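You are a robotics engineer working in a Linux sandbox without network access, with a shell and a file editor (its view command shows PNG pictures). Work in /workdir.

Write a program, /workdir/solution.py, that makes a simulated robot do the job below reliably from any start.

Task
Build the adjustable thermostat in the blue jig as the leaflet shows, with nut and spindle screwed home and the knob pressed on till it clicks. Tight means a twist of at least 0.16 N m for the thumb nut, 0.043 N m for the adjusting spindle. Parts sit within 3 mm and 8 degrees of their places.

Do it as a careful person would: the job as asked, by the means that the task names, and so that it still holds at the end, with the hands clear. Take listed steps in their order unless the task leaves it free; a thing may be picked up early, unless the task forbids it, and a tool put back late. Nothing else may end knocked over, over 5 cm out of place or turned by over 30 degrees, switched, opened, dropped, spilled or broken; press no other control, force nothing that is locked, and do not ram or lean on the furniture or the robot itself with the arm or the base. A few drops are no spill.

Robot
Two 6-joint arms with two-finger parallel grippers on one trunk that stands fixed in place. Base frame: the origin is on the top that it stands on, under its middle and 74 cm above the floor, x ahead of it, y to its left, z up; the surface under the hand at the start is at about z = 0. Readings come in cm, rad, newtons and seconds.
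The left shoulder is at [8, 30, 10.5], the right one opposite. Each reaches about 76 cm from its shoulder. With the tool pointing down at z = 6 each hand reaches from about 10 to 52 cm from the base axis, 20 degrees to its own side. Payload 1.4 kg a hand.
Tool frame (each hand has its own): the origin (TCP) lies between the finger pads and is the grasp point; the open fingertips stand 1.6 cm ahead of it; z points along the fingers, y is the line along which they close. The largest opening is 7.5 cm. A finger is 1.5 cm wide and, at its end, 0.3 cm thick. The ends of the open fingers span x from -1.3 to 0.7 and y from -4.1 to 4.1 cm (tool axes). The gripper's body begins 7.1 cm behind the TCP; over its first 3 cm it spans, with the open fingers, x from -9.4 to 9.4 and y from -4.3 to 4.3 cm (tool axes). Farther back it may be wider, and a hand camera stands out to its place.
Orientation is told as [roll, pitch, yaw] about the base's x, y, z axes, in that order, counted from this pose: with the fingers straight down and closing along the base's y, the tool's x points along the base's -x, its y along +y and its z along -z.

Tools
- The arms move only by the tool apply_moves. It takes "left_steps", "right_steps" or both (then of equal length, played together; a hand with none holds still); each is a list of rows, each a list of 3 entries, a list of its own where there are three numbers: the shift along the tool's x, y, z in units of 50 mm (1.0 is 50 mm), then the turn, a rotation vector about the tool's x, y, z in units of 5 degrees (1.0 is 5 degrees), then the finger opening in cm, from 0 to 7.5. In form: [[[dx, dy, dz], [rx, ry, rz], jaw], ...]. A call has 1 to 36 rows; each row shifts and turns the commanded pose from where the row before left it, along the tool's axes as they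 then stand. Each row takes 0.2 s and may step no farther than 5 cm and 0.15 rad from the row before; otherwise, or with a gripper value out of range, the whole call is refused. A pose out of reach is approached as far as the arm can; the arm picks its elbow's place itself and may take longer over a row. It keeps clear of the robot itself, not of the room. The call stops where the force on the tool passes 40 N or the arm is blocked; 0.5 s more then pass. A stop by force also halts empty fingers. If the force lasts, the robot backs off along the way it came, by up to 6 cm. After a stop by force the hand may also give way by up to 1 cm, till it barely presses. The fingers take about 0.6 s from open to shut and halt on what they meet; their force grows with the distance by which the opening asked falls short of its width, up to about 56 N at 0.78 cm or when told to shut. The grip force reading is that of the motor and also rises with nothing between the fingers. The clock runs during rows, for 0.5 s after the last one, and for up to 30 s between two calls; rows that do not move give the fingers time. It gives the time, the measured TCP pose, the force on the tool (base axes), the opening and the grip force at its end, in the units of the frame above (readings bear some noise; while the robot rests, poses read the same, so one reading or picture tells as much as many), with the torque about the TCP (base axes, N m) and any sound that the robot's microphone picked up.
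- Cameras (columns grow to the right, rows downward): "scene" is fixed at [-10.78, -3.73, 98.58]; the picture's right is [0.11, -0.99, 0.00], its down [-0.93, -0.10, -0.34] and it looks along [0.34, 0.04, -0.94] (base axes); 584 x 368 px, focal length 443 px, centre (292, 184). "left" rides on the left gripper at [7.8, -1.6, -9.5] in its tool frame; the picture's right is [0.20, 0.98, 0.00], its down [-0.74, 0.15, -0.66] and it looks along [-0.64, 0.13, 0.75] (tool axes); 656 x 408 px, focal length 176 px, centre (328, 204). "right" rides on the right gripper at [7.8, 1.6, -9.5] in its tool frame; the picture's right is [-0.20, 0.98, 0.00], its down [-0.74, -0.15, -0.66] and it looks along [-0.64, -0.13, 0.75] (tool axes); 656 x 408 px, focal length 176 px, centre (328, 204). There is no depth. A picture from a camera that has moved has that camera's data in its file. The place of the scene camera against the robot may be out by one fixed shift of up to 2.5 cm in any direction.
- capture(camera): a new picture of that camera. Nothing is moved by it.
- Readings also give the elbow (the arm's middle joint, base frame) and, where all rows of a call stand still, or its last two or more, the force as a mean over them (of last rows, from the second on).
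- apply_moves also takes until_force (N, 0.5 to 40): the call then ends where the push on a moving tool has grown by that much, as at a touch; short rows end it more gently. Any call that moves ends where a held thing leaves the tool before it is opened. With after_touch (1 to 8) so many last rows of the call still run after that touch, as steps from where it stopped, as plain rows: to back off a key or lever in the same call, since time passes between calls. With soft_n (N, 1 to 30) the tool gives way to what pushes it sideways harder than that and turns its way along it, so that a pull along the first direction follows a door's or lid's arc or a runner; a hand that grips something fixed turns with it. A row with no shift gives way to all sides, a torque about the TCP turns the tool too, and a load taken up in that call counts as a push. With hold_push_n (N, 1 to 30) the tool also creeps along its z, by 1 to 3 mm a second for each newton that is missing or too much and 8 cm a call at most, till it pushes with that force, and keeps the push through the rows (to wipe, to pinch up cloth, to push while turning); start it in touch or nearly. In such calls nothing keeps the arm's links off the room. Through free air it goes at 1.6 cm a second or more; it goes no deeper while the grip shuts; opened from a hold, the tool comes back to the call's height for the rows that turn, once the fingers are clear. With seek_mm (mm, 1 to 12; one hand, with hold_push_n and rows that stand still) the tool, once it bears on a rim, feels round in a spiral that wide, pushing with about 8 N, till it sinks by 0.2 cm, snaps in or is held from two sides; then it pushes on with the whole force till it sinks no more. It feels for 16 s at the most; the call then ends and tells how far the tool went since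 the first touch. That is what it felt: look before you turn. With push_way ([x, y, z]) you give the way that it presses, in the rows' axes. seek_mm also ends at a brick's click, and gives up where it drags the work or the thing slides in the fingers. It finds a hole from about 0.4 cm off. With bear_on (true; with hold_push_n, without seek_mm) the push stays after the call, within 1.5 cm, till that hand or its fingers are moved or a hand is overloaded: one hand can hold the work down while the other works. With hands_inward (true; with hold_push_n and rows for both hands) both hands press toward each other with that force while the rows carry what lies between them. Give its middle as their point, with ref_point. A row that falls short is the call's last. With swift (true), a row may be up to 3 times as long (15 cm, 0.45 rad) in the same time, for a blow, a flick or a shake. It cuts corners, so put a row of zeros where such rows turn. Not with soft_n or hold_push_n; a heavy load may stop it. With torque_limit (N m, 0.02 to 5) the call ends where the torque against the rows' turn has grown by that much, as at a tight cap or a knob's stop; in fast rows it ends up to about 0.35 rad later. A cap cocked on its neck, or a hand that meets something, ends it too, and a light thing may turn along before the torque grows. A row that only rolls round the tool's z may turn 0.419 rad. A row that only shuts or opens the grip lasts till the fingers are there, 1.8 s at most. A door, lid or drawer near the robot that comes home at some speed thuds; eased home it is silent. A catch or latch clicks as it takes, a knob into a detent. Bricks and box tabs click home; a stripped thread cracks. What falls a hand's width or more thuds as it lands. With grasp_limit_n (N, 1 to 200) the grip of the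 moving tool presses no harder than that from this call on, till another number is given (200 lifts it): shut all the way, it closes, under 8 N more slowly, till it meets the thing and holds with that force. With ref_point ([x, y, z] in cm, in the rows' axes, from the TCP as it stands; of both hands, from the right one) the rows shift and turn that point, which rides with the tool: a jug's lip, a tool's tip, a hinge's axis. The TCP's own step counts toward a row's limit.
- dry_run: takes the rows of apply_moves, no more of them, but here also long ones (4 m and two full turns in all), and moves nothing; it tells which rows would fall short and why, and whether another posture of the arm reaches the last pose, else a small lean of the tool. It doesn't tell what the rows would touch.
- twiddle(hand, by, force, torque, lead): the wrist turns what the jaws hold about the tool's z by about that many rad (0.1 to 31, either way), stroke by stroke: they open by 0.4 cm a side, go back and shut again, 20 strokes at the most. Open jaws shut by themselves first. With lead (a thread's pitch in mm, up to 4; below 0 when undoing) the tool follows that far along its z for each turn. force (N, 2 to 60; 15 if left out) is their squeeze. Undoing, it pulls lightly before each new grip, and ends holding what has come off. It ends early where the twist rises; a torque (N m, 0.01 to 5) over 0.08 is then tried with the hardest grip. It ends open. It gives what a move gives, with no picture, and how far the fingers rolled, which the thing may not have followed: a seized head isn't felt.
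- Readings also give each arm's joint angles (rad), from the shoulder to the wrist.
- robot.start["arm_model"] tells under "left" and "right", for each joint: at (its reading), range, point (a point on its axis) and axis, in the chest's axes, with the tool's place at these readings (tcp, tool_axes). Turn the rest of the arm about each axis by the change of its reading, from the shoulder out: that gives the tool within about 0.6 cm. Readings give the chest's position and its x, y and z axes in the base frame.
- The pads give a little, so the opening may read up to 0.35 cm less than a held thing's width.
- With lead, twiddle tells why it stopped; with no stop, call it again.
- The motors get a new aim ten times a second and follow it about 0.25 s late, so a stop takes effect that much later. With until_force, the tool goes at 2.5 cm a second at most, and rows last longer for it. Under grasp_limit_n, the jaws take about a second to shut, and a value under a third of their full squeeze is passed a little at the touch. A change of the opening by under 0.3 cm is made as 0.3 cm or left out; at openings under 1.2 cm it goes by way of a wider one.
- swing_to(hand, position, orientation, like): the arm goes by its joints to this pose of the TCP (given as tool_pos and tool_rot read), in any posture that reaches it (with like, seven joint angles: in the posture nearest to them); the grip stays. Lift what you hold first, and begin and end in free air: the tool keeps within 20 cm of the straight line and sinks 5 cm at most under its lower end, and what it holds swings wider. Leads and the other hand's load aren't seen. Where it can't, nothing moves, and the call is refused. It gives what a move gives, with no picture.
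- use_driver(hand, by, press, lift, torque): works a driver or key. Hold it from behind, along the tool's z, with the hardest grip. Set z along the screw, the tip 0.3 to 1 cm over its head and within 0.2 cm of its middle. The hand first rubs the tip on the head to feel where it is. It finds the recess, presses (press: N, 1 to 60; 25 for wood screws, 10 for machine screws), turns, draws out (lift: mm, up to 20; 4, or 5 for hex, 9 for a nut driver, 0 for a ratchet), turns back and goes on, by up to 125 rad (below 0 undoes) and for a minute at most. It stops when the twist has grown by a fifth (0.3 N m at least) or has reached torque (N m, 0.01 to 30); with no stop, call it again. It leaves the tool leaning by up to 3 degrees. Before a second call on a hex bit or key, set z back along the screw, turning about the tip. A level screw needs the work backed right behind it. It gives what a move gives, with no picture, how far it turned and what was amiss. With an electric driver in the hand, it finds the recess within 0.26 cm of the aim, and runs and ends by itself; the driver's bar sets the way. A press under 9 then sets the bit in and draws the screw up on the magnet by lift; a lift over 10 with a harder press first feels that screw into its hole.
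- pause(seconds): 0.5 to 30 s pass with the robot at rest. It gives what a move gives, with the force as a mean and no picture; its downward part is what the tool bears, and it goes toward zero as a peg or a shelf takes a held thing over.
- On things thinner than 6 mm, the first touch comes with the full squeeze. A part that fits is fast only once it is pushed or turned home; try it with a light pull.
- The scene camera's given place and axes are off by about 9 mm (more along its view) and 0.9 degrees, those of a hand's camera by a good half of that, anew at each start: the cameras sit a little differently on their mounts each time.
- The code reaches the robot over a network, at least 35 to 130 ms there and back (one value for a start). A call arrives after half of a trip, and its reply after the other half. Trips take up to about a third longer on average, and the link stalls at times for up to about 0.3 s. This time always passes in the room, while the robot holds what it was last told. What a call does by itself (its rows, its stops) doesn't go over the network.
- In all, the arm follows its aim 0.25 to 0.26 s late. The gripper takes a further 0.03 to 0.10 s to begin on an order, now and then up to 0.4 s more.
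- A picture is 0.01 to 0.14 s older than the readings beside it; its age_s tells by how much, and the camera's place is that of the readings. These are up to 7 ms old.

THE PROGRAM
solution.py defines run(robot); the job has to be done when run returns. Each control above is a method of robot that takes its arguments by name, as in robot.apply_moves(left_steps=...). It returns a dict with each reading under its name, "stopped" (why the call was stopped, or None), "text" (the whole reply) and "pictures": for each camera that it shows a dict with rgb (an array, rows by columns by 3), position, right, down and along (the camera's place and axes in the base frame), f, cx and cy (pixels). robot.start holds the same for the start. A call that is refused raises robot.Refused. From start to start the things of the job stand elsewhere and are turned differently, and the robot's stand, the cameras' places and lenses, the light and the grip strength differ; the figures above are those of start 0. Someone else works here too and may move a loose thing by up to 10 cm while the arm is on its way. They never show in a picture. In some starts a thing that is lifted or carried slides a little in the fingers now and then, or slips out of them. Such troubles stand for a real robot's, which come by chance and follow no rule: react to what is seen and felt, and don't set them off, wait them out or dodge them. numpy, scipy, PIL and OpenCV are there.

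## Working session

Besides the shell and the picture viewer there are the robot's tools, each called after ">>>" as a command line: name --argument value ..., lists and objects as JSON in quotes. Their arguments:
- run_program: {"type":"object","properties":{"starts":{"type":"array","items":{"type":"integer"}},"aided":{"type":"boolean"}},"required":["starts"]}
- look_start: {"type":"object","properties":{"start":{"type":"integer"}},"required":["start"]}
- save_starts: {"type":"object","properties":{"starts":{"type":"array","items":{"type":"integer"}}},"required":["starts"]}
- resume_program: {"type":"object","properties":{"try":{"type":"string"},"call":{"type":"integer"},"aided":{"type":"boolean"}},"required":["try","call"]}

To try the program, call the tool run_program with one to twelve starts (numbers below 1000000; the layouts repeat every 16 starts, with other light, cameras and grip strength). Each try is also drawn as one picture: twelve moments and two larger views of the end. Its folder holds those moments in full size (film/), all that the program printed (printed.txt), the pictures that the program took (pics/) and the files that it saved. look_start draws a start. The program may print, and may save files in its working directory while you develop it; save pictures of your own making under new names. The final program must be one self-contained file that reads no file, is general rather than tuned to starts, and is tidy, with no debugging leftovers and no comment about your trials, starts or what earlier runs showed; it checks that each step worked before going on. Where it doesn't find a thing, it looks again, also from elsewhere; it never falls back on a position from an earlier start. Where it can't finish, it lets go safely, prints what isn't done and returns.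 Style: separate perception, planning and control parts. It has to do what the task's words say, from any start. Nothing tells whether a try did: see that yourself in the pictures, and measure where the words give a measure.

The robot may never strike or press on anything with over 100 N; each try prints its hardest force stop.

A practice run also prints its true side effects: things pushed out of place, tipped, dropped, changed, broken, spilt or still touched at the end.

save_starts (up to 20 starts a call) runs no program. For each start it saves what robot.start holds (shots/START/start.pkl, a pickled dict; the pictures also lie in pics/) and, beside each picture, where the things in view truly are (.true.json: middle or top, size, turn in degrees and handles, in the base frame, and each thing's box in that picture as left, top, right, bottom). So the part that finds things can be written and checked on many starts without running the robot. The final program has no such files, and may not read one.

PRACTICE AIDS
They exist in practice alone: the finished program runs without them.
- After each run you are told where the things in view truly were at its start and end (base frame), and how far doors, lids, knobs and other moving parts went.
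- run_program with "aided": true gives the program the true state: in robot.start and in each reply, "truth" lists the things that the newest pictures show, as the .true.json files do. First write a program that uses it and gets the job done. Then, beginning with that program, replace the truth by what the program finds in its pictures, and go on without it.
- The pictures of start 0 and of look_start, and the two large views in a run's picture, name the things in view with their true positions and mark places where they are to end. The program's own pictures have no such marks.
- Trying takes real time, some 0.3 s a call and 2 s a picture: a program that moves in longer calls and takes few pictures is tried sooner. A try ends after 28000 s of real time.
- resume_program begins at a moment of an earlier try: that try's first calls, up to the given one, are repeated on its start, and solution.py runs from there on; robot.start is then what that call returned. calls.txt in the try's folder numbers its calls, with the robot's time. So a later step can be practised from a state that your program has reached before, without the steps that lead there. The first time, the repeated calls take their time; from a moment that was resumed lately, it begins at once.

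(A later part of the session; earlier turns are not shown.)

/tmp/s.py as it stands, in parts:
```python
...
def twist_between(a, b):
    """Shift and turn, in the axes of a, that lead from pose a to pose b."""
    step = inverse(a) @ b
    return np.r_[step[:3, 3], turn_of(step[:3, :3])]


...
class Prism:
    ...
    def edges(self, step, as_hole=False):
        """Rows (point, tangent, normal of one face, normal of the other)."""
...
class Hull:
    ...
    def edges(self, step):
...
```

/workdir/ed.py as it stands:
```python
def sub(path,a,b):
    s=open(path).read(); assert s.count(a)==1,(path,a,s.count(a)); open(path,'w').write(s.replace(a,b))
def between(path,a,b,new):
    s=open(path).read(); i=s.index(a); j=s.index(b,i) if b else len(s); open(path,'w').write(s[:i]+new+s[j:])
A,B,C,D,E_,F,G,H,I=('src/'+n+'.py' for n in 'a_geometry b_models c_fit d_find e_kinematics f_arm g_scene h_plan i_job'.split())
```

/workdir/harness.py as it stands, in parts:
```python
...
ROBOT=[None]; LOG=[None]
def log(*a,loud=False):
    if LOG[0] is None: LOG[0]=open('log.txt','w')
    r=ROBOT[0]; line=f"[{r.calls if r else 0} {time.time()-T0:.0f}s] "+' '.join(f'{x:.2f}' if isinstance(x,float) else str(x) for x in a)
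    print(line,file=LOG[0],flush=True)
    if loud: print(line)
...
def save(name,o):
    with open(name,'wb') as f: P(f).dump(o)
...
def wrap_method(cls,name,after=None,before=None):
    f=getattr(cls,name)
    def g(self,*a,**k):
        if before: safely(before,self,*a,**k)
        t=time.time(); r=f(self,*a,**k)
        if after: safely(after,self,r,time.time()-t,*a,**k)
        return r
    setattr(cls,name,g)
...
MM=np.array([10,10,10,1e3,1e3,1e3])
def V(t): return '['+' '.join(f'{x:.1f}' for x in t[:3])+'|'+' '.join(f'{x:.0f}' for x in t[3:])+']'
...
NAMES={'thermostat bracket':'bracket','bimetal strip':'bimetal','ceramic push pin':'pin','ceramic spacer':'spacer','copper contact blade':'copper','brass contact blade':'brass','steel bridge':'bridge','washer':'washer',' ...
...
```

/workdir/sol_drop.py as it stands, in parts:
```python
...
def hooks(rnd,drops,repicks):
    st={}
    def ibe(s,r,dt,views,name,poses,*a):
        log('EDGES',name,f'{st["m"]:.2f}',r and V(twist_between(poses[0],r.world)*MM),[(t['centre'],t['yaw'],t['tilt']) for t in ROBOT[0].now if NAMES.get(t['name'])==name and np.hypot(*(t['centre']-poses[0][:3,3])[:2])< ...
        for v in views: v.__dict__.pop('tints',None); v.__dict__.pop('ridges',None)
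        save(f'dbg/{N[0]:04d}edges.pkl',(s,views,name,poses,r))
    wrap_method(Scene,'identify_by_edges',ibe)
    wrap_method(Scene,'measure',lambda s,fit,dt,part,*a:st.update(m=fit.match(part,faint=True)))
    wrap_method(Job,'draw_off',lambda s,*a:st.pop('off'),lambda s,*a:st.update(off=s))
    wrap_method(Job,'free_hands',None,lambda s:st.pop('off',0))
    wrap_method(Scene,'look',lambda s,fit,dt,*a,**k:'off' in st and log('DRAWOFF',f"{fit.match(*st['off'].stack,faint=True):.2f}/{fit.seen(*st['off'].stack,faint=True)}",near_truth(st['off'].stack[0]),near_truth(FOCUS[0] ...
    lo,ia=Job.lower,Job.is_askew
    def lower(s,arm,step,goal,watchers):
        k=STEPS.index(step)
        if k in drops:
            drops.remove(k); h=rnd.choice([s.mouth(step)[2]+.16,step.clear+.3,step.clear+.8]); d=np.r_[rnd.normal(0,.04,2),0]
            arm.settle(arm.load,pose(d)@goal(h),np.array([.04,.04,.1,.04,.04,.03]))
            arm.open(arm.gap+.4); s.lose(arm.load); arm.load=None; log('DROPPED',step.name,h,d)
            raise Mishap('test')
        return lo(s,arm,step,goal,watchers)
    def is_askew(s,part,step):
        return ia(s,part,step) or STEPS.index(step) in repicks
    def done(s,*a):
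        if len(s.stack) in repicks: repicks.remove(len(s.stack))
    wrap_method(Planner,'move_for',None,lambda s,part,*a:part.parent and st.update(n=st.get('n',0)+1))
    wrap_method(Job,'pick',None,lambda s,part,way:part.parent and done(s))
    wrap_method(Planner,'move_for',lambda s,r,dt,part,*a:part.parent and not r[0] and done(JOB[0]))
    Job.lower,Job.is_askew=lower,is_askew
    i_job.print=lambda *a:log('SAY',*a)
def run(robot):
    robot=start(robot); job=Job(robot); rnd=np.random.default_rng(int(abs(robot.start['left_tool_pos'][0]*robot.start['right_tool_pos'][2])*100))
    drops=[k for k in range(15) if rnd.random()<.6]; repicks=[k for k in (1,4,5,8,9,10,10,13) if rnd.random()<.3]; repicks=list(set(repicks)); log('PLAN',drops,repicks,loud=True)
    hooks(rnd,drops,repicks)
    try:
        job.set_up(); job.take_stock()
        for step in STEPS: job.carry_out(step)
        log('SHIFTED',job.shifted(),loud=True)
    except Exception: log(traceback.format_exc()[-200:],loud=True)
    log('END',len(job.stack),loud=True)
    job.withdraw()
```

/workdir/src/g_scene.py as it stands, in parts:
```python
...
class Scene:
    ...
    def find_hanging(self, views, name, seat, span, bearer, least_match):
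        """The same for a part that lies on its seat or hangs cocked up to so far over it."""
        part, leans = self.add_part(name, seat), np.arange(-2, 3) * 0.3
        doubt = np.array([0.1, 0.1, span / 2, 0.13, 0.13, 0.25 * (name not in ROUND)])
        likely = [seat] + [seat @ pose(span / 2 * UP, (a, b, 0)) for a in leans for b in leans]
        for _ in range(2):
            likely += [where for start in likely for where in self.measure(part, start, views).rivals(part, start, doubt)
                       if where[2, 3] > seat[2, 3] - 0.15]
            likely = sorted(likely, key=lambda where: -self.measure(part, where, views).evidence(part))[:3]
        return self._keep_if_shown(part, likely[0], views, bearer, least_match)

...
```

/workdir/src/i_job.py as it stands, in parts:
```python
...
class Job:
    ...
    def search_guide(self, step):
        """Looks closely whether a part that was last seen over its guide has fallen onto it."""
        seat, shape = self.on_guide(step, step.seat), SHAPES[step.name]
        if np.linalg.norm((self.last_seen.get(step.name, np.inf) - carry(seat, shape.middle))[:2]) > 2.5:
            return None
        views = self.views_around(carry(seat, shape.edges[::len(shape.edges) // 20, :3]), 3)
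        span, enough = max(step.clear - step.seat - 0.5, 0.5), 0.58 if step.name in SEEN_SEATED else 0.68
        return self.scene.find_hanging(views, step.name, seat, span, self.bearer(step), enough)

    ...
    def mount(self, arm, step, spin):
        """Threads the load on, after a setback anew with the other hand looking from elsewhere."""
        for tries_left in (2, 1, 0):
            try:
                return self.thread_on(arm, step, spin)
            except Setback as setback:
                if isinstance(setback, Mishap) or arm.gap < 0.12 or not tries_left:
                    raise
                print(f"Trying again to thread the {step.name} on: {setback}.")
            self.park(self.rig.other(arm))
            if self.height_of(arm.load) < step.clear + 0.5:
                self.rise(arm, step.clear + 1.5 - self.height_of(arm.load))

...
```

View /tmp/a.png

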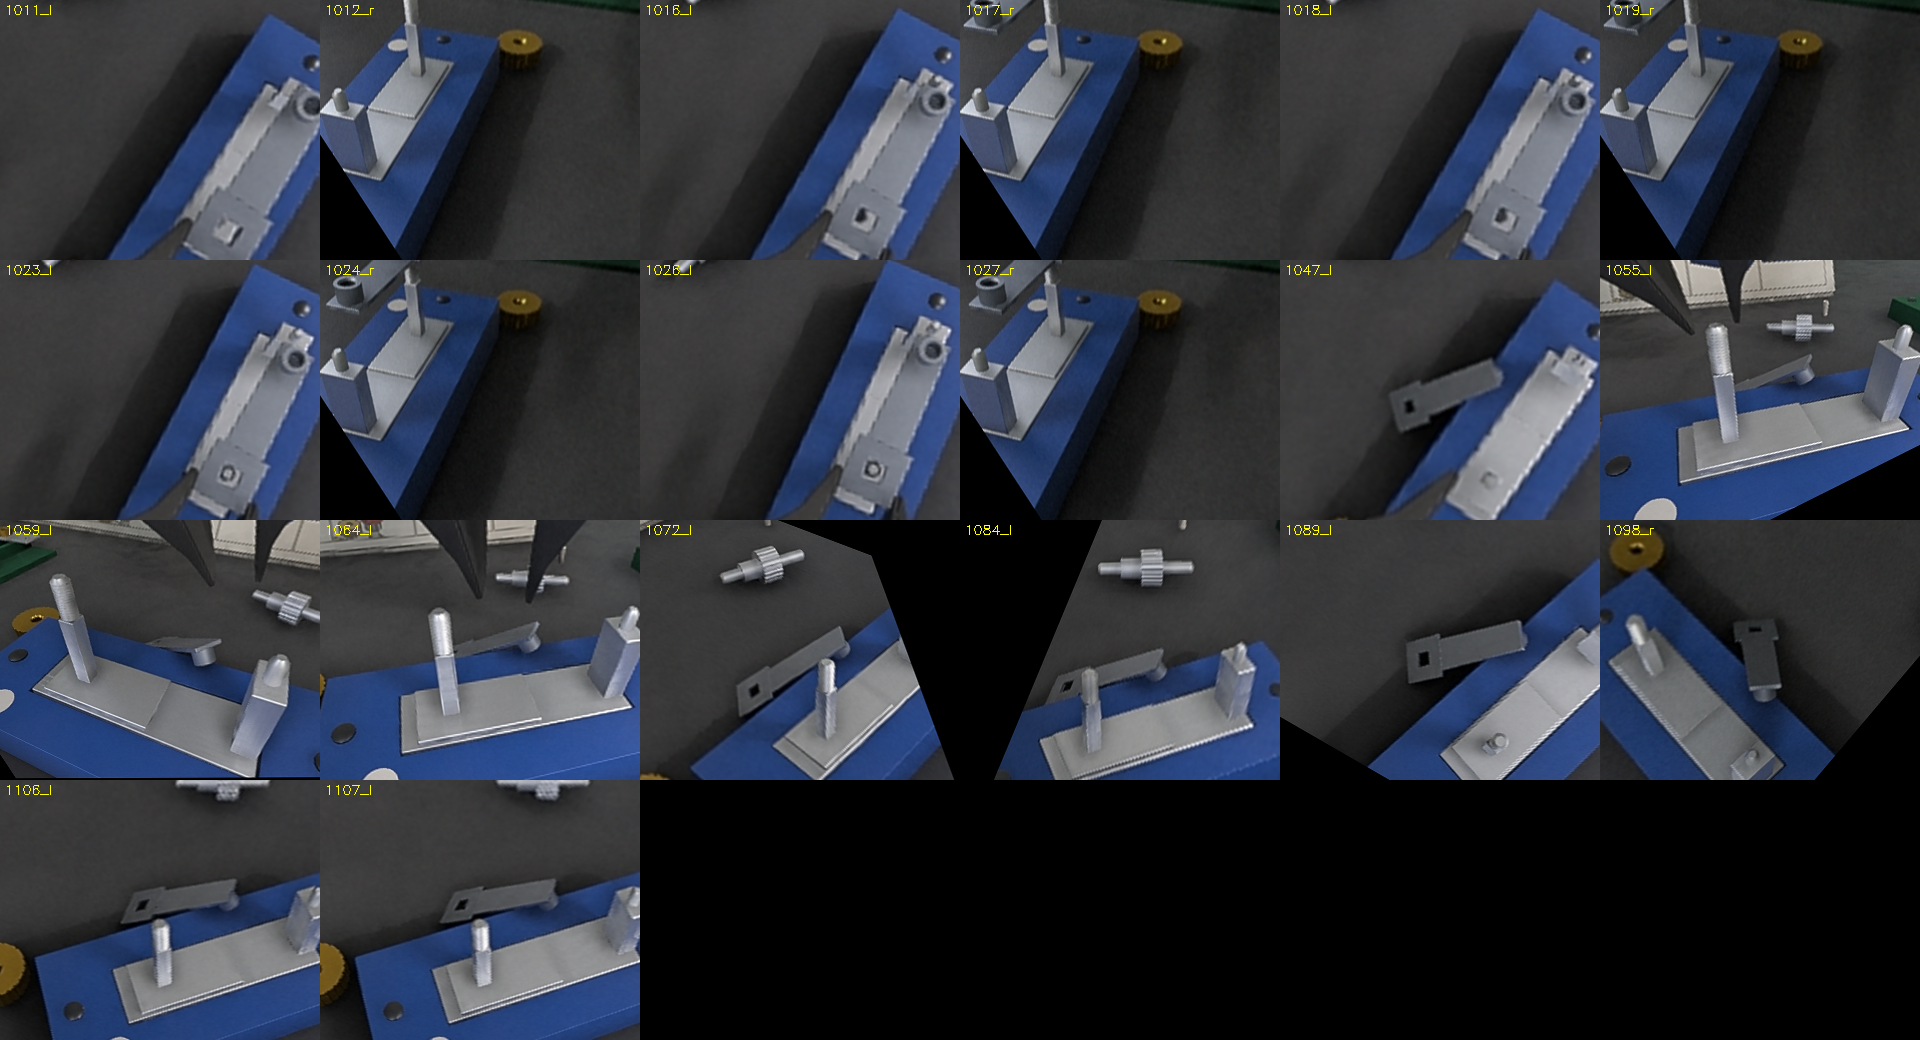

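```bash
cd /workdir && cat > e_tmp.py <<'EOF'
from ed import *
sub(G,'''                       if where[2, 3] > seat[2, 3] - 0.15]
''','''                       for x, y, z in [where[:3, 3] - seat[:3, 3]] if np.hypot(x, y) < 0.22 and z > -0.15]
''')
sub(I,'0.58 if step.name in SEEN_SEATED else 0.68','0.56 if step.name == "knob" else 0.66')
EOF
./py e_tmp.py; cat > e_tmp.py <<'EOF'
from ed import *
S='/workdir/sol_drop.py'
between(S,"    def ibe(","    wrap_method(Scene,'measure'",'''    def ibe(s,r,dt,views,name,seat,*a):
        seat=np.reshape(seat,(-1,4,4))[0]
        log('EDGES',name,f'{st["m"]:.2f}',r and V(twist_between(seat,r.world)*MM),[(t['centre'],t['yaw'],t['tilt']) for t in ROBOT[0].now if NAMES.get(t['name'])==name and np.hypot(*(t['centre']-seat[:3,3])[:2])<8])
        for v in views: v.__dict__.pop('tints',None); v.__dict__.pop('ridges',None)
        save(f'dbg/{N[0]:04d}edges.pkl',(s,views,name,seat,r))
    wrap_method(Scene,'find_hanging',ibe); wrap_method(Scene,'find_lying',ibe); i_job.SEARCHES=SEARCHES[:2]
''')
sub(S,"drops=[k for k in range(15) if rnd.random()<.6]; repicks=[k for k in (1,4,5,8,9,10,10,13) if rnd.random()<.3]; repicks=list(set(repicks))","drops=[k for k in range(4,15) if rnd.random()<(.5 if k<9 else .85)]; repicks=[]")
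EOF
./py e_tmp.py; cp sol_drop.py solution.py; timeout 200 ./py t_edges.py runs/044_start51/dbg/0212exam.pkl runs/044_start57/dbg/0205exam.pkl runs/045_start66/dbg/0190exam.pkl runs/050_start87/dbg/0113edges.pkl
```

```text
51/dbg/0212 washer 6s 0.65/55 [-1.3 0.4 -0.6|-994 422 -11]
57/dbg/0205 washer 4s 0.52/165 [-1.3 -1.6 14.4|-51 -415 7]
66/dbg/0190 washer 4s 0.41/107 [1.3 1.3 6.1|-783 -218 -86]
87/dbg/0113 spacer 13s 0.86/490 [-0.3 0.4 17.3|463 -359 62] 2s True 1.4 left [ 0.28 -0.16 -0.95]
```

>>> run_program --starts '[87,75,84,77]' --aided true

```text
start 87: the program ran to its end; ended at 3590 s after 5477 calls; force stops 0; side effects: none; picture: runs/051_start87/film.png
truly, at the start (base frame, cm): thermostat bracket middle [11.8, 5.9, 2.1], turned -4.0 degrees; bimetal strip middle [19.5, 20.5, 1.8], turned -84.0 degrees; ceramic push pin middle [37.0, 1.1, 0.7], turned -6.0 degrees; square ceramic tube middle [33.6, 14.5, 1.0], turned -137.0 degrees; ceramic spacer middle [20.5, -14.6, 2.7], turned -90.0 degrees; copper contact blade middle [23.2, 19.8, 1.6], turned -91.0 degrees; ceramic spacer middle [29.3, -22.0, 1.9], turned -92.0 degrees; brass contact blade middle [28.6, 21.5, 1.4], turned -90.0 degrees; ceramic spacer middle [23.7, -18.7, 1.9], turned -119.0 degrees; steel bridge middle [34.2, 22.0, 1.8], turned -86.0 degrees; washer middle [30.6, -16.8, 1.7], turned -107.0 degrees; red stop ring middle [25.3, -23.4, 2.6], turned -90.0 degrees; thumb nut middle [40.6, -19.8, 0.6], turned -171.0 degrees; adjusting spindle middle [16.5, -24.5, 0.9], turned 51.0 degrees; black knob middle [19.8, -32.4, 0.9], turned -50.0 degrees; stiff-lead thermostat middle [32.6, -41.2, 4.7], turned -84.0 degrees
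truly, at the end (base frame, cm): thermostat bracket middle [22.5, 1.0, 4.0], turned -90.0 degrees; bimetal strip middle [22.6, 1.3, 2.8], turned -88.0 degrees; ceramic spacer middle [22.6, 3.1, 2.8], turned -42.0 degrees; copper contact blade middle [22.6, 2.9, 3.3], turned -91.0 degrees; ceramic spacer middle [22.5, 3.1, 4.3], turned -107.0 degrees; brass contact blade middle [22.5, 2.4, 3.8], turned -91.0 degrees; ceramic spacer middle [22.6, 3.1, 3.6], turned -147.0 degrees; steel bridge middle [22.5, 0.7, 5.0], turned -90.0 degrees; red stop ring middle [22.5, 0.4, 7.6], turned -149.0 degrees; thumb nut middle [22.5, 3.1, 5.6], turned 82.0 degrees; adjusting spindle middle [22.5, 0.4, 6.6], turned 76.0 degrees; black knob middle [22.5, 0.4, 8.7], turned -84.0 degrees; stiff-lead thermostat middle [32.6, -41.2, 4.7], turned -84.0 degrees; stiff-lead thermostat middle [26.4, -41.1, 4.7], turned -77.0 degrees; stiff-lead thermostat middle [32.6, -47.3, 4.7], turned -103.0 degrees; thermostat leaflet middle [56.1, 3.9, 13.3], turned -86.0 degrees
[0 0s] PLAN [4, 6, 8, 9, 10, 11, 12, 13, 14] []
[5463 4280s] SHIFTED []
[5463 4280s] END 15

start 75: the program ran to its end; ended at 3711 s after 3794 calls; force stops 0; side effects: none; picture: runs/051_start75/film.png
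truly, at the start (base frame, cm): thermostat bracket middle [35.7, -8.3, 2.1], turned 36.0 degrees; bimetal strip middle [24.2, 15.9, 1.8], turned -89.0 degrees; square ceramic tube middle [30.7, -15.9, 1.0], turned -103.0 degrees; ceramic spacer middle [35.2, -21.9, 1.9], turned -56.0 degrees; copper contact blade middle [29.0, 16.3, 1.6], turned -86.0 degrees; ceramic spacer middle [25.5, -24.0, 2.7], turned -90.0 degrees; brass contact blade middle [34.1, 16.2, 1.4], turned -93.0 degrees; ceramic spacer middle [25.5, -28.4, 2.7], turned -90.0 degrees; steel bridge middle [38.6, 16.0, 1.8], turned -90.0 degrees; washer middle [28.9, -21.7, 1.7], turned -96.0 degrees; red stop ring middle [30.3, -28.4, 2.6], turned -90.0 degrees; thumb nut middle [41.1, -23.1, 0.6], turned -102.0 degrees; adjusting spindle middle [42.1, 3.2, 0.9], turned 46.0 degrees; black knob middle [34.8, -1.1, 0.9], turned -49.0 degrees; stiff-lead thermostat middle [37.6, -46.2, 4.7], turned -84.0 degrees; stiff-lead thermostat middle [31.4, -46.1, 4.7], turned -77.0 degrees
truly, at the end (base frame, cm): thermostat bracket middle [27.3, -4.1, 4.2], turned -97.0 degrees; bimetal strip middle [27.5, -3.9, 3.0], turned -89.0 degrees; ceramic push pin middle [26.7, -5.9, 3.2], turned -73.0 degrees; square ceramic tube middle [27.5, -2.0, 3.8], turned 179.0 degrees; copper contact blade middle [27.6, -2.3, 3.5], turned -89.0 degrees; ceramic spacer middle [27.6, -2.0, 3.8], turned -22.0 degrees; ceramic spacer middle [25.5, -28.4, 2.7], turned -90.0 degrees; washer middle [28.9, -21.7, 1.7], turned -96.0 degrees; red stop ring middle [30.3, -28.4, 2.6], turned -90.0 degrees; thumb nut middle [41.1, -23.1, 0.6], turned -102.0 degrees; adjusting spindle middle [42.1, 3.2, 0.9], turned 46.0 degrees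; black knob middle [34.8, -1.1, 0.9], turned -49.0 degrees; stiff-lead thermostat middle [37.6, -46.2, 4.7], turned -84.0 degrees; stiff-lead thermostat middle [31.4, -46.1, 4.7], turned -77.0 degrees; stiff-lead thermostat middle [37.6, -52.3, 4.7], turned -103.0 degrees; stiff-lead thermostat middle [25.2, -46.0, 4.7], turned -94.0 degrees
[0 0s] PLAN [4, 6, 7, 9, 10, 11, 12, 14] []
[3786 3085s] e 574, in fit_part
    part = self.locate(step)
  File "/workdir/src/i_job.py", line 270, in locate
    raise Failure(f"the {name} is nowhere to be seen")
i_job.Failure: the pin is nowhere to be seen

[3786 3085s] END 6

start 84: the program ran to its end; ended at 3169 s after 4828 calls; force stops 0; side effects: none; picture: runs/051_start84/film.png
truly, at the start (base frame, cm): thermostat bracket middle [9.9, 12.4, 2.1], turned 90.0 degrees; bimetal strip middle [20.4, 30.8, 1.8], turned -90.0 degrees; square ceramic tube middle [28.0, -19.0, 1.0], turned 158.0 degrees; ceramic spacer middle [20.5, -4.6, 2.7], turned -90.0 degrees; copper contact blade middle [24.5, 30.1, 1.6], turned -90.0 degrees; ceramic spacer middle [27.5, -8.2, 1.9], turned -105.0 degrees; brass contact blade middle [29.2, 30.7, 1.4], turned -99.0 degrees; ceramic spacer middle [20.5, -13.4, 2.7], turned -90.0 degrees; steel bridge middle [34.5, 31.4, 1.8], turned -81.0 degrees; washer middle [25.3, -4.6, 2.5], turned -90.0 degrees; red stop ring middle [25.3, -13.4, 2.6], turned -90.0 degrees; thumb nut middle [31.0, 4.5, 0.6], turned 163.0 degrees; adjusting spindle middle [32.0, 17.4, 0.9], turned 108.0 degrees; black knob middle [39.0, -20.9, 0.9], turned -50.0 degrees; stiff-lead thermostat middle [32.6, -31.2, 4.7], turned -84.0 degrees; stiff-lead thermostat middle [32.6, -37.3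, 4.7], turned -103.0 degrees
truly, at the end (base frame, cm): thermostat bracket middle [22.5, 11.0, 4.0], turned -91.0 degrees; bimetal strip middle [22.5, 11.2, 2.8], turned -90.0 degrees; ceramic spacer middle [22.5, 13.0, 2.8], turned -111.0 degrees; copper contact blade middle [22.5, 12.8, 3.3], turned -93.0 degrees; ceramic spacer middle [22.6, 13.1, 3.6], turned 50.0 degrees; brass contact blade middle [22.5, 12.4, 3.8], turned -92.0 degrees; ceramic spacer middle [22.5, 13.1, 4.3], turned 59.0 degrees; steel bridge middle [22.4, 10.6, 5.0], turned -90.0 degrees; red stop ring middle [22.5, 10.3, 7.6], turned -83.0 degrees; thumb nut middle [22.5, 13.1, 5.6], turned 125.0 degrees; adjusting spindle middle [22.4, 10.3, 6.6], turned -50.0 degrees; black knob middle [22.4, 10.3, 8.7], turned 10.0 degrees; stiff-lead thermostat middle [32.6, -31.2, 4.7], turned -84.0 degrees; thermostat leaflet middle [51.5, 9.8, 13.3], turned -102.0 degrees; stiff-lead thermostat middle [26.4, -31.1, 4.7], turned -77.0 degrees; stiff-lead thermostat middle [20.2, -31.0, 4.7], turned -94.0 degrees
[0 0s] PLAN [6, 7, 8, 10, 11, 12] []
[4814 4305s] SHIFTED []
[4814 4305s] END 15

start 77: the program ran to its end; ended at 3344 s after 5086 calls; force stops 0; side effects: none; picture: runs/051_start77/film.png
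truly, at the start (base frame, cm): thermostat bracket middle [10.0, -4.6, 2.1], turned -2.0 degrees; bimetal strip middle [20.4, 25.8, 1.8], turned -90.0 degrees; ceramic push pin middle [34.7, 11.5, 0.7], turned -55.0 degrees; square ceramic tube middle [37.3, -21.4, 1.0], turned -70.0 degrees; ceramic spacer middle [30.4, -12.6, 1.9], turned -93.0 degrees; copper contact blade middle [25.5, 26.0, 1.6], turned -90.0 degrees; ceramic spacer middle [25.2, -13.1, 1.9], turned -89.0 degrees; brass contact blade middle [29.2, 26.5, 1.4], turned -94.0 degrees; ceramic spacer middle [20.5, -18.4, 2.7], turned -90.0 degrees; steel bridge middle [33.6, 26.0, 1.8], turned -90.0 degrees; washer middle [25.3, -9.6, 2.5], turned -90.0 degrees; red stop ring middle [25.3, -18.4, 2.6], turned -90.0 degrees; thumb nut middle [32.5, -28.0, 0.6], turned -27.0 degrees; adjusting spindle middle [16.1, 8.4, 0.9], turned 73.0 degrees; black knob middle [9.1, -13.4, 0.9], turned 29.0 degrees; stiff-lead thermostat middle [32.6, -36.2, 4.7], turned -84.0 degrees
truly, at the end (base frame, cm): thermostat bracket middle [22.5, 6.0, 4.0], turned -90.0 degrees; bimetal strip middle [22.5, 6.3, 2.8], turned -90.0 degrees; ceramic spacer middle [22.5, 8.1, 3.6], turned 38.0 degrees; copper contact blade middle [22.5, 7.9, 3.3], turned -89.0 degrees; ceramic spacer middle [22.5, 8.1, 2.8], turned 136.0 degrees; brass contact blade middle [22.5, 7.4, 3.8], turned -90.0 degrees; ceramic spacer middle [22.5, 8.2, 4.3], turned -80.0 degrees; steel bridge middle [22.5, 5.7, 5.0], turned -91.0 degrees; red stop ring middle [22.5, 5.4, 7.6], turned -136.0 degrees; thumb nut middle [22.5, 8.1, 5.6], turned -124.0 degrees; adjusting spindle middle [22.5, 5.4, 6.6], turned -47.0 degrees; black knob middle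 [22.5, 5.4, 8.7], turned 36.0 degrees; stiff-lead thermostat middle [32.6, -36.2, 4.7], turned -84.0 degrees; stiff-lead thermostat middle [32.6, -42.3, 4.7], turned -103.0 degrees; stiff-lead thermostat middle [26.4, -36.1, 4.7], turned -77.0 degrees; stiff-lead thermostat middle [26.4, -42.4, 4.7], turned -97.0 degrees
[0 0s] PLAN [4, 5, 6, 7, 8, 9, 10, 11, 12, 13, 14] []
[5077 4376s] SHIFTED []
[5077 4376s] END 15
```

```bash
cd /workdir; for r in runs/051_*; do echo "== $r"; grep "DROPPED\|EDGES\|SAY\|HOOKERR" $r/log.txt | grep -v ": test" | cut -c1-150 | sed 's/DONE \([a-z]*\).*/DONE \1/; s/\(DROPPED [a-z]* [0-9.]*\).*/\1/; s/Trying again to//' ; done
```

```text
== runs/051_start75
[1090 623s] DROPPED spacer 2.92
[1118 657s] EDGES spacer 0.88 [0.5 -0.2 17.3|-15 -312 178] [([27.5, -1.8, 4.5], 25.0, 18)]
[1274 722s] SAY  fit the spacer: the left arm fell short.
[2026 1090s] DROPPED spacer 5.00
[2052 1130s] EDGES spacer 0.88 [0.6 0.3 10.0|539 402 -307] [([27.6, -1.9, 2.9], 58.0, 0), ([27.4, -2.1, 4.5], 36.0, 39)]
[2209 1289s] SAY  fit the spacer: the right arm fell short.
[2763 1688s] SAY Setting the pin in anew: the pin has not stayed on its seat.
[2766 1696s] SAY  fit the pin: no grip takes the pin to its seat.
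[2816 1775s] SAY  fit the pin: no grip takes the pin to its seat.
[2874 1869s] SAY  fit the pin: no grip takes the pin to its seat.
[2928 1952s] SAY  fit the pin: no grip takes the pin to its seat.
[2974 2021s] SAY  fit the pin: no grip takes the pin to its seat.
[3012 2092s] SAY  fit the pin: no grip takes the pin to its seat.
[3490 2689s] SAY Setting the pin in anew: the pin is not to be seen on its seat.
[3507 2715s] EDGES pin 0.58 None [([26.7, -5.9, 3.2], -73.0, 6)]
[3626 2893s] EDGES pin 0.57 None [([26.7, -5.9, 3.2], -73.0, 6)]
== runs/051_start77
[1281 662s] DROPPED spacer 4.50
[1308 692s] EDGES spacer 0.87 [1.0 -0.3 0.4|3 9 -0] [([22.4, 7.9, 2.9], 139.0, 0)]
[1865 838s] DROPPED copper 4.50
[1891 878s] EDGES copper 0.80 [-0.1 0.5 0.5|24 1 -3] [([22.5, 7.8, 3.4], -90.0, 0)]
[2183 993s] DROPPED spacer 4.50
[2209 1031s] EDGES spacer 0.90 [0.1 1.0 0.7|28 16 4] [([22.6, 8.0, 3.6], 37.0, 0), ([22.5, 8.0, 2.9], 138.0, 0)]
[2768 1198s] DROPPED brass 5.00
[2793 1250s] EDGES brass 0.84 [0.4 -0.5 0.4|1 -2 11] [([22.4, 7.3, 3.9], -89.0, 0)]
[3081 1372s] DROPPED spacer 4.50
[3108 1423s] EDGES spacer 0.87 [-0.6 -0.0 0.7|2 6 -4] [([22.5, 8.0, 3.6], 39.0, 0), ([22.5, 8.0, 2.9], 139.0, 0), ([22.5, 8.1, 4.4], -80.0, 0)]
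[3369 1538s] DROPPED bridge 4.36
[3396 1621s] EDGES bridge 0.83 [-0.5 0.1 -0.0|13 -3 3] [([22.5, 5.6, 5.0], -90.0, 0)]
[3729 1755s] DROPPED washer 4.50
[3756 1804s] EDGES washer 0.71 [0.0 -0.0 0.3|-20 -9 -1] [([22.5, 8.1, 4.9], -179.0, 0)]
[3913 1896s] DROPPED nut 4.36
[3940 1944s] EDGES nut 0.83 [-0.1 -0.4 0.4|1 11 10] [([22.5, 8.1, 6.1], -104.0, 0)]
[4294 3041s] DROPPED spindle 4.60
[4323 3095s] EDGES spindle 0.86 [0.0 0.0 0.9|4 -11 -0] [([22.5, 5.4, 7.2], -47.0, 0)]
[4649 3840s] DROPPED ring 8.00
[4674 3883s] EDGES ring 0.76 [0.2 0.5 0.1|-6 -4 -0] [([22.5, 5.4, 7.6], -136.0, 0)]
[4860 3973s] DROPPED knob 7.50
[4887 4020s] EDGES knob 0.62 [-0.4 0.3 8.9|309 321 -63] [([22.3, 5.2, 9.4], -42.0, 25)]
== runs/051_start84
[2054 980s] DROPPED spacer 4.50
[2083 1023s] EDGES spacer 0.80 [0.1 -0.0 10.0|263 -561 278] [([22.4, 13.1, 2.9], -108.0, 0), ([22.3, 13.2, 4.5], 34.0, 35)]
[2173 1133s] SAY  fit the spacer: the left arm fell short.
[2200 1175s] EDGES spacer 0.81 [-0.8 0.5 0.9|13 -1 -0] [([22.4, 13.0, 2.9], -109.0, 0), ([22.5, 13.1, 3.6], 54.0, 0)]
[2740 1325s] DROPPED brass 4.50
[2768 1380s] EDGES brass 0.86 [0.3 0.3 5.9|530 105 -32] [([22.5, 12.3, 4.3], -90.0, 31)]
[3206 1721s] DROPPED spacer 4.50
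[3234 1777s] EDGES spacer 0.86 [-0.0 0.3 0.9|10 8 0] [([22.5, 13.0, 2.9], -109.0, 0), ([22.5, 13.1, 3.6], 53.0, 0), ([22.5, 13.1, 4.4], 61.0, 0)]
[3725 1980s] DROPPED washer 5.00
[3753 2029s] EDGES washer 0.68 [-0.1 0.9 0.4|5 -12 -0] [([22.5, 13.1, 4.9], -18.0, 1)]
[3927 2130s] DROPPED nut 4.36
[3954 2186s] EDGES nut 0.76 [0.2 -0.1 0.5|2 4 21] [([22.5, 13.1, 6.1], 158.0, 0)]
[4292 3371s] DROPPED spindle 5.10
[4321 3423s] EDGES spindle 0.78 [0.0 0.1 1.0|11 -6 0] [([22.5, 10.4, 7.2], -49.0, 0)]
== runs/051_start87
[1478 655s] DROPPED spacer 4.50
[1504 684s] EDGES spacer 0.79 [0.0 1.1 0.4|-6 11 1] [([22.6, 3.1, 2.9], -42.0, 0)]
[2190 914s] DROPPED spacer 2.92
[2217 951s] EDGES spacer 0.85 [0.2 0.1 0.6|-11 -5 1] [([22.6, 3.1, 2.9], -42.0, 0), ([22.6, 3.1, 3.6], -147.0, 0)]
[2859 1178s] DROPPED spacer 4.50
[2884 1223s] EDGES spacer 0.84 [-0.6 0.0 0.6|-9 -2 10] [([22.6, 3.1, 2.9], -42.0, 0), ([22.6, 3.2, 4.4], -107.0, 0), ([22.6, 3.1, 3.6], -147.0, 0)]
[3117 1316s] DROPPED bridge 4.50
[3140 1379s] EDGES bridge 0.89 [-0.1 -0.4 -0.0|-3 -6 0] [([22.5, 0.7, 5.0], -90.0, 0)]
[3427 1501s] DROPPED washer 4.36
[3457 1551s] EDGES washer 0.81 [-0.6 0.2 0.1|-5 -8 0] [([22.6, 3.2, 4.9], -157.0, 1)]
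[3598 1630s] DROPPED nut 4.50
[3623 1687s] EDGES nut 0.60 None [([22.5, 3.1, 6.1], 112.0, 0)]
[3798 1944s] SAY  fit the nut: the nut does not come off by itself.
[3816 1991s] EDGES nut 0.77 [-0.2 -0.4 0.3|-1 14 -10] [([22.5, 3.1, 6.1], 112.0, 0)]
[4363 3029s] SAY  fit the spindle: the right arm was stopped: stopped in row 6 (right hand): the held thing left the tool; the commande
[4500 3112s] SAY  fit the spindle: the right arm was stopped: stopped in row 6 (right hand): the held thing left the tool; the commande
[4708 3263s] DROPPED spindle 5.10
[4737 3302s] EDGES spindle 0.86 [0.0 -0.2 1.0|-13 -12 1] [([22.5, 0.3, 7.2], 76.0, 0)]
[5067 3850s] DROPPED ring 7.35
[5094 3889s] EDGES ring 0.91 [0.2 -0.1 0.4|9 -24 -17] [([22.4, 0.4, 7.6], -149.0, 0)]
[5272 3971s] DROPPED knob 8.00
[5300 4010s] EDGES knob 0.66 [0.2 -0.6 8.8|-266 -169 14] [([22.6, 0.5, 9.4], -26.0, 17)]
```

```bash
cd /workdir && ls && ls runs | tail -8 && wc -l src/*.py old/solution_048.py
```

```text
__pycache__
am.py
am_left.pkl
am_right.pkl
ba.pkl
ba.py
ba0.py
ba1.py
bav.py
build.py
cams0.pkl
crops.py
dev.py
e1.py
e2.py
e3.py
e4.py
e5.py
e_tmp.py
ed.py
endviews.py
endviews2.py
fb.pkl
fb.py
final.py
fingH.pkl
harness.py
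lint.py
low.sh
mont.py
o1.txt
o2.txt
old
pics
pm.py
py
rep.sh
runs
shots
sol_drop.py
sol_full.py
sol_noscrew.py
sol_pinch.py
sol_res.py
sol_right.py
solution.py
src
start0
strip.py
t1.py
t10.py
t11.py
t12.py
t13.py
t14.py
t15.py
t16.py
t17.py
t18.py
t19.py
t2.py
t20.py
t21.py
t22.py
t23.py
t24.py
t25.py
t26.py
t27.py
t28.py
t3.py
t30.py
t31.py
t32.py
t33.pkl
t33.py
t34.py
t35.py
t4.py
t40.py
t41.py
t42.py
t43.py
t44.py
t45.py
t46.py
t47.py
t48.py
t49.py
t5.py
t50.py
t51.py
t52.py
t53.py
t54.py
t55.py
t56.py
t57.py
t58.py
t6.py
t60.py
t61.py
t62.py
t63.py
t64.py
t65.py
t66.py
t67.py
t68.py
t7.py
t70.py
t71.py
t72.py
t73.py
t74.py
t75.py
t76.py
t8.py
t9.pkl
t9.py
t_edges.py
t_swing.py
v
vw.py
050_start74
050_start77
050_start80
050_start87
051_start75
051_start77
051_start84
051_start87
   301 src/a_geometry.py
   101 src/b_models.py
   433 src/c_fit.py
   361 src/d_find.py
    79 src/e_kinematics.py
   295 src/f_arm.py
   219 src/g_scene.py
   374 src/h_plan.py
   701 src/i_job.py
  2822 old/solution_048.py
  5686 total
```

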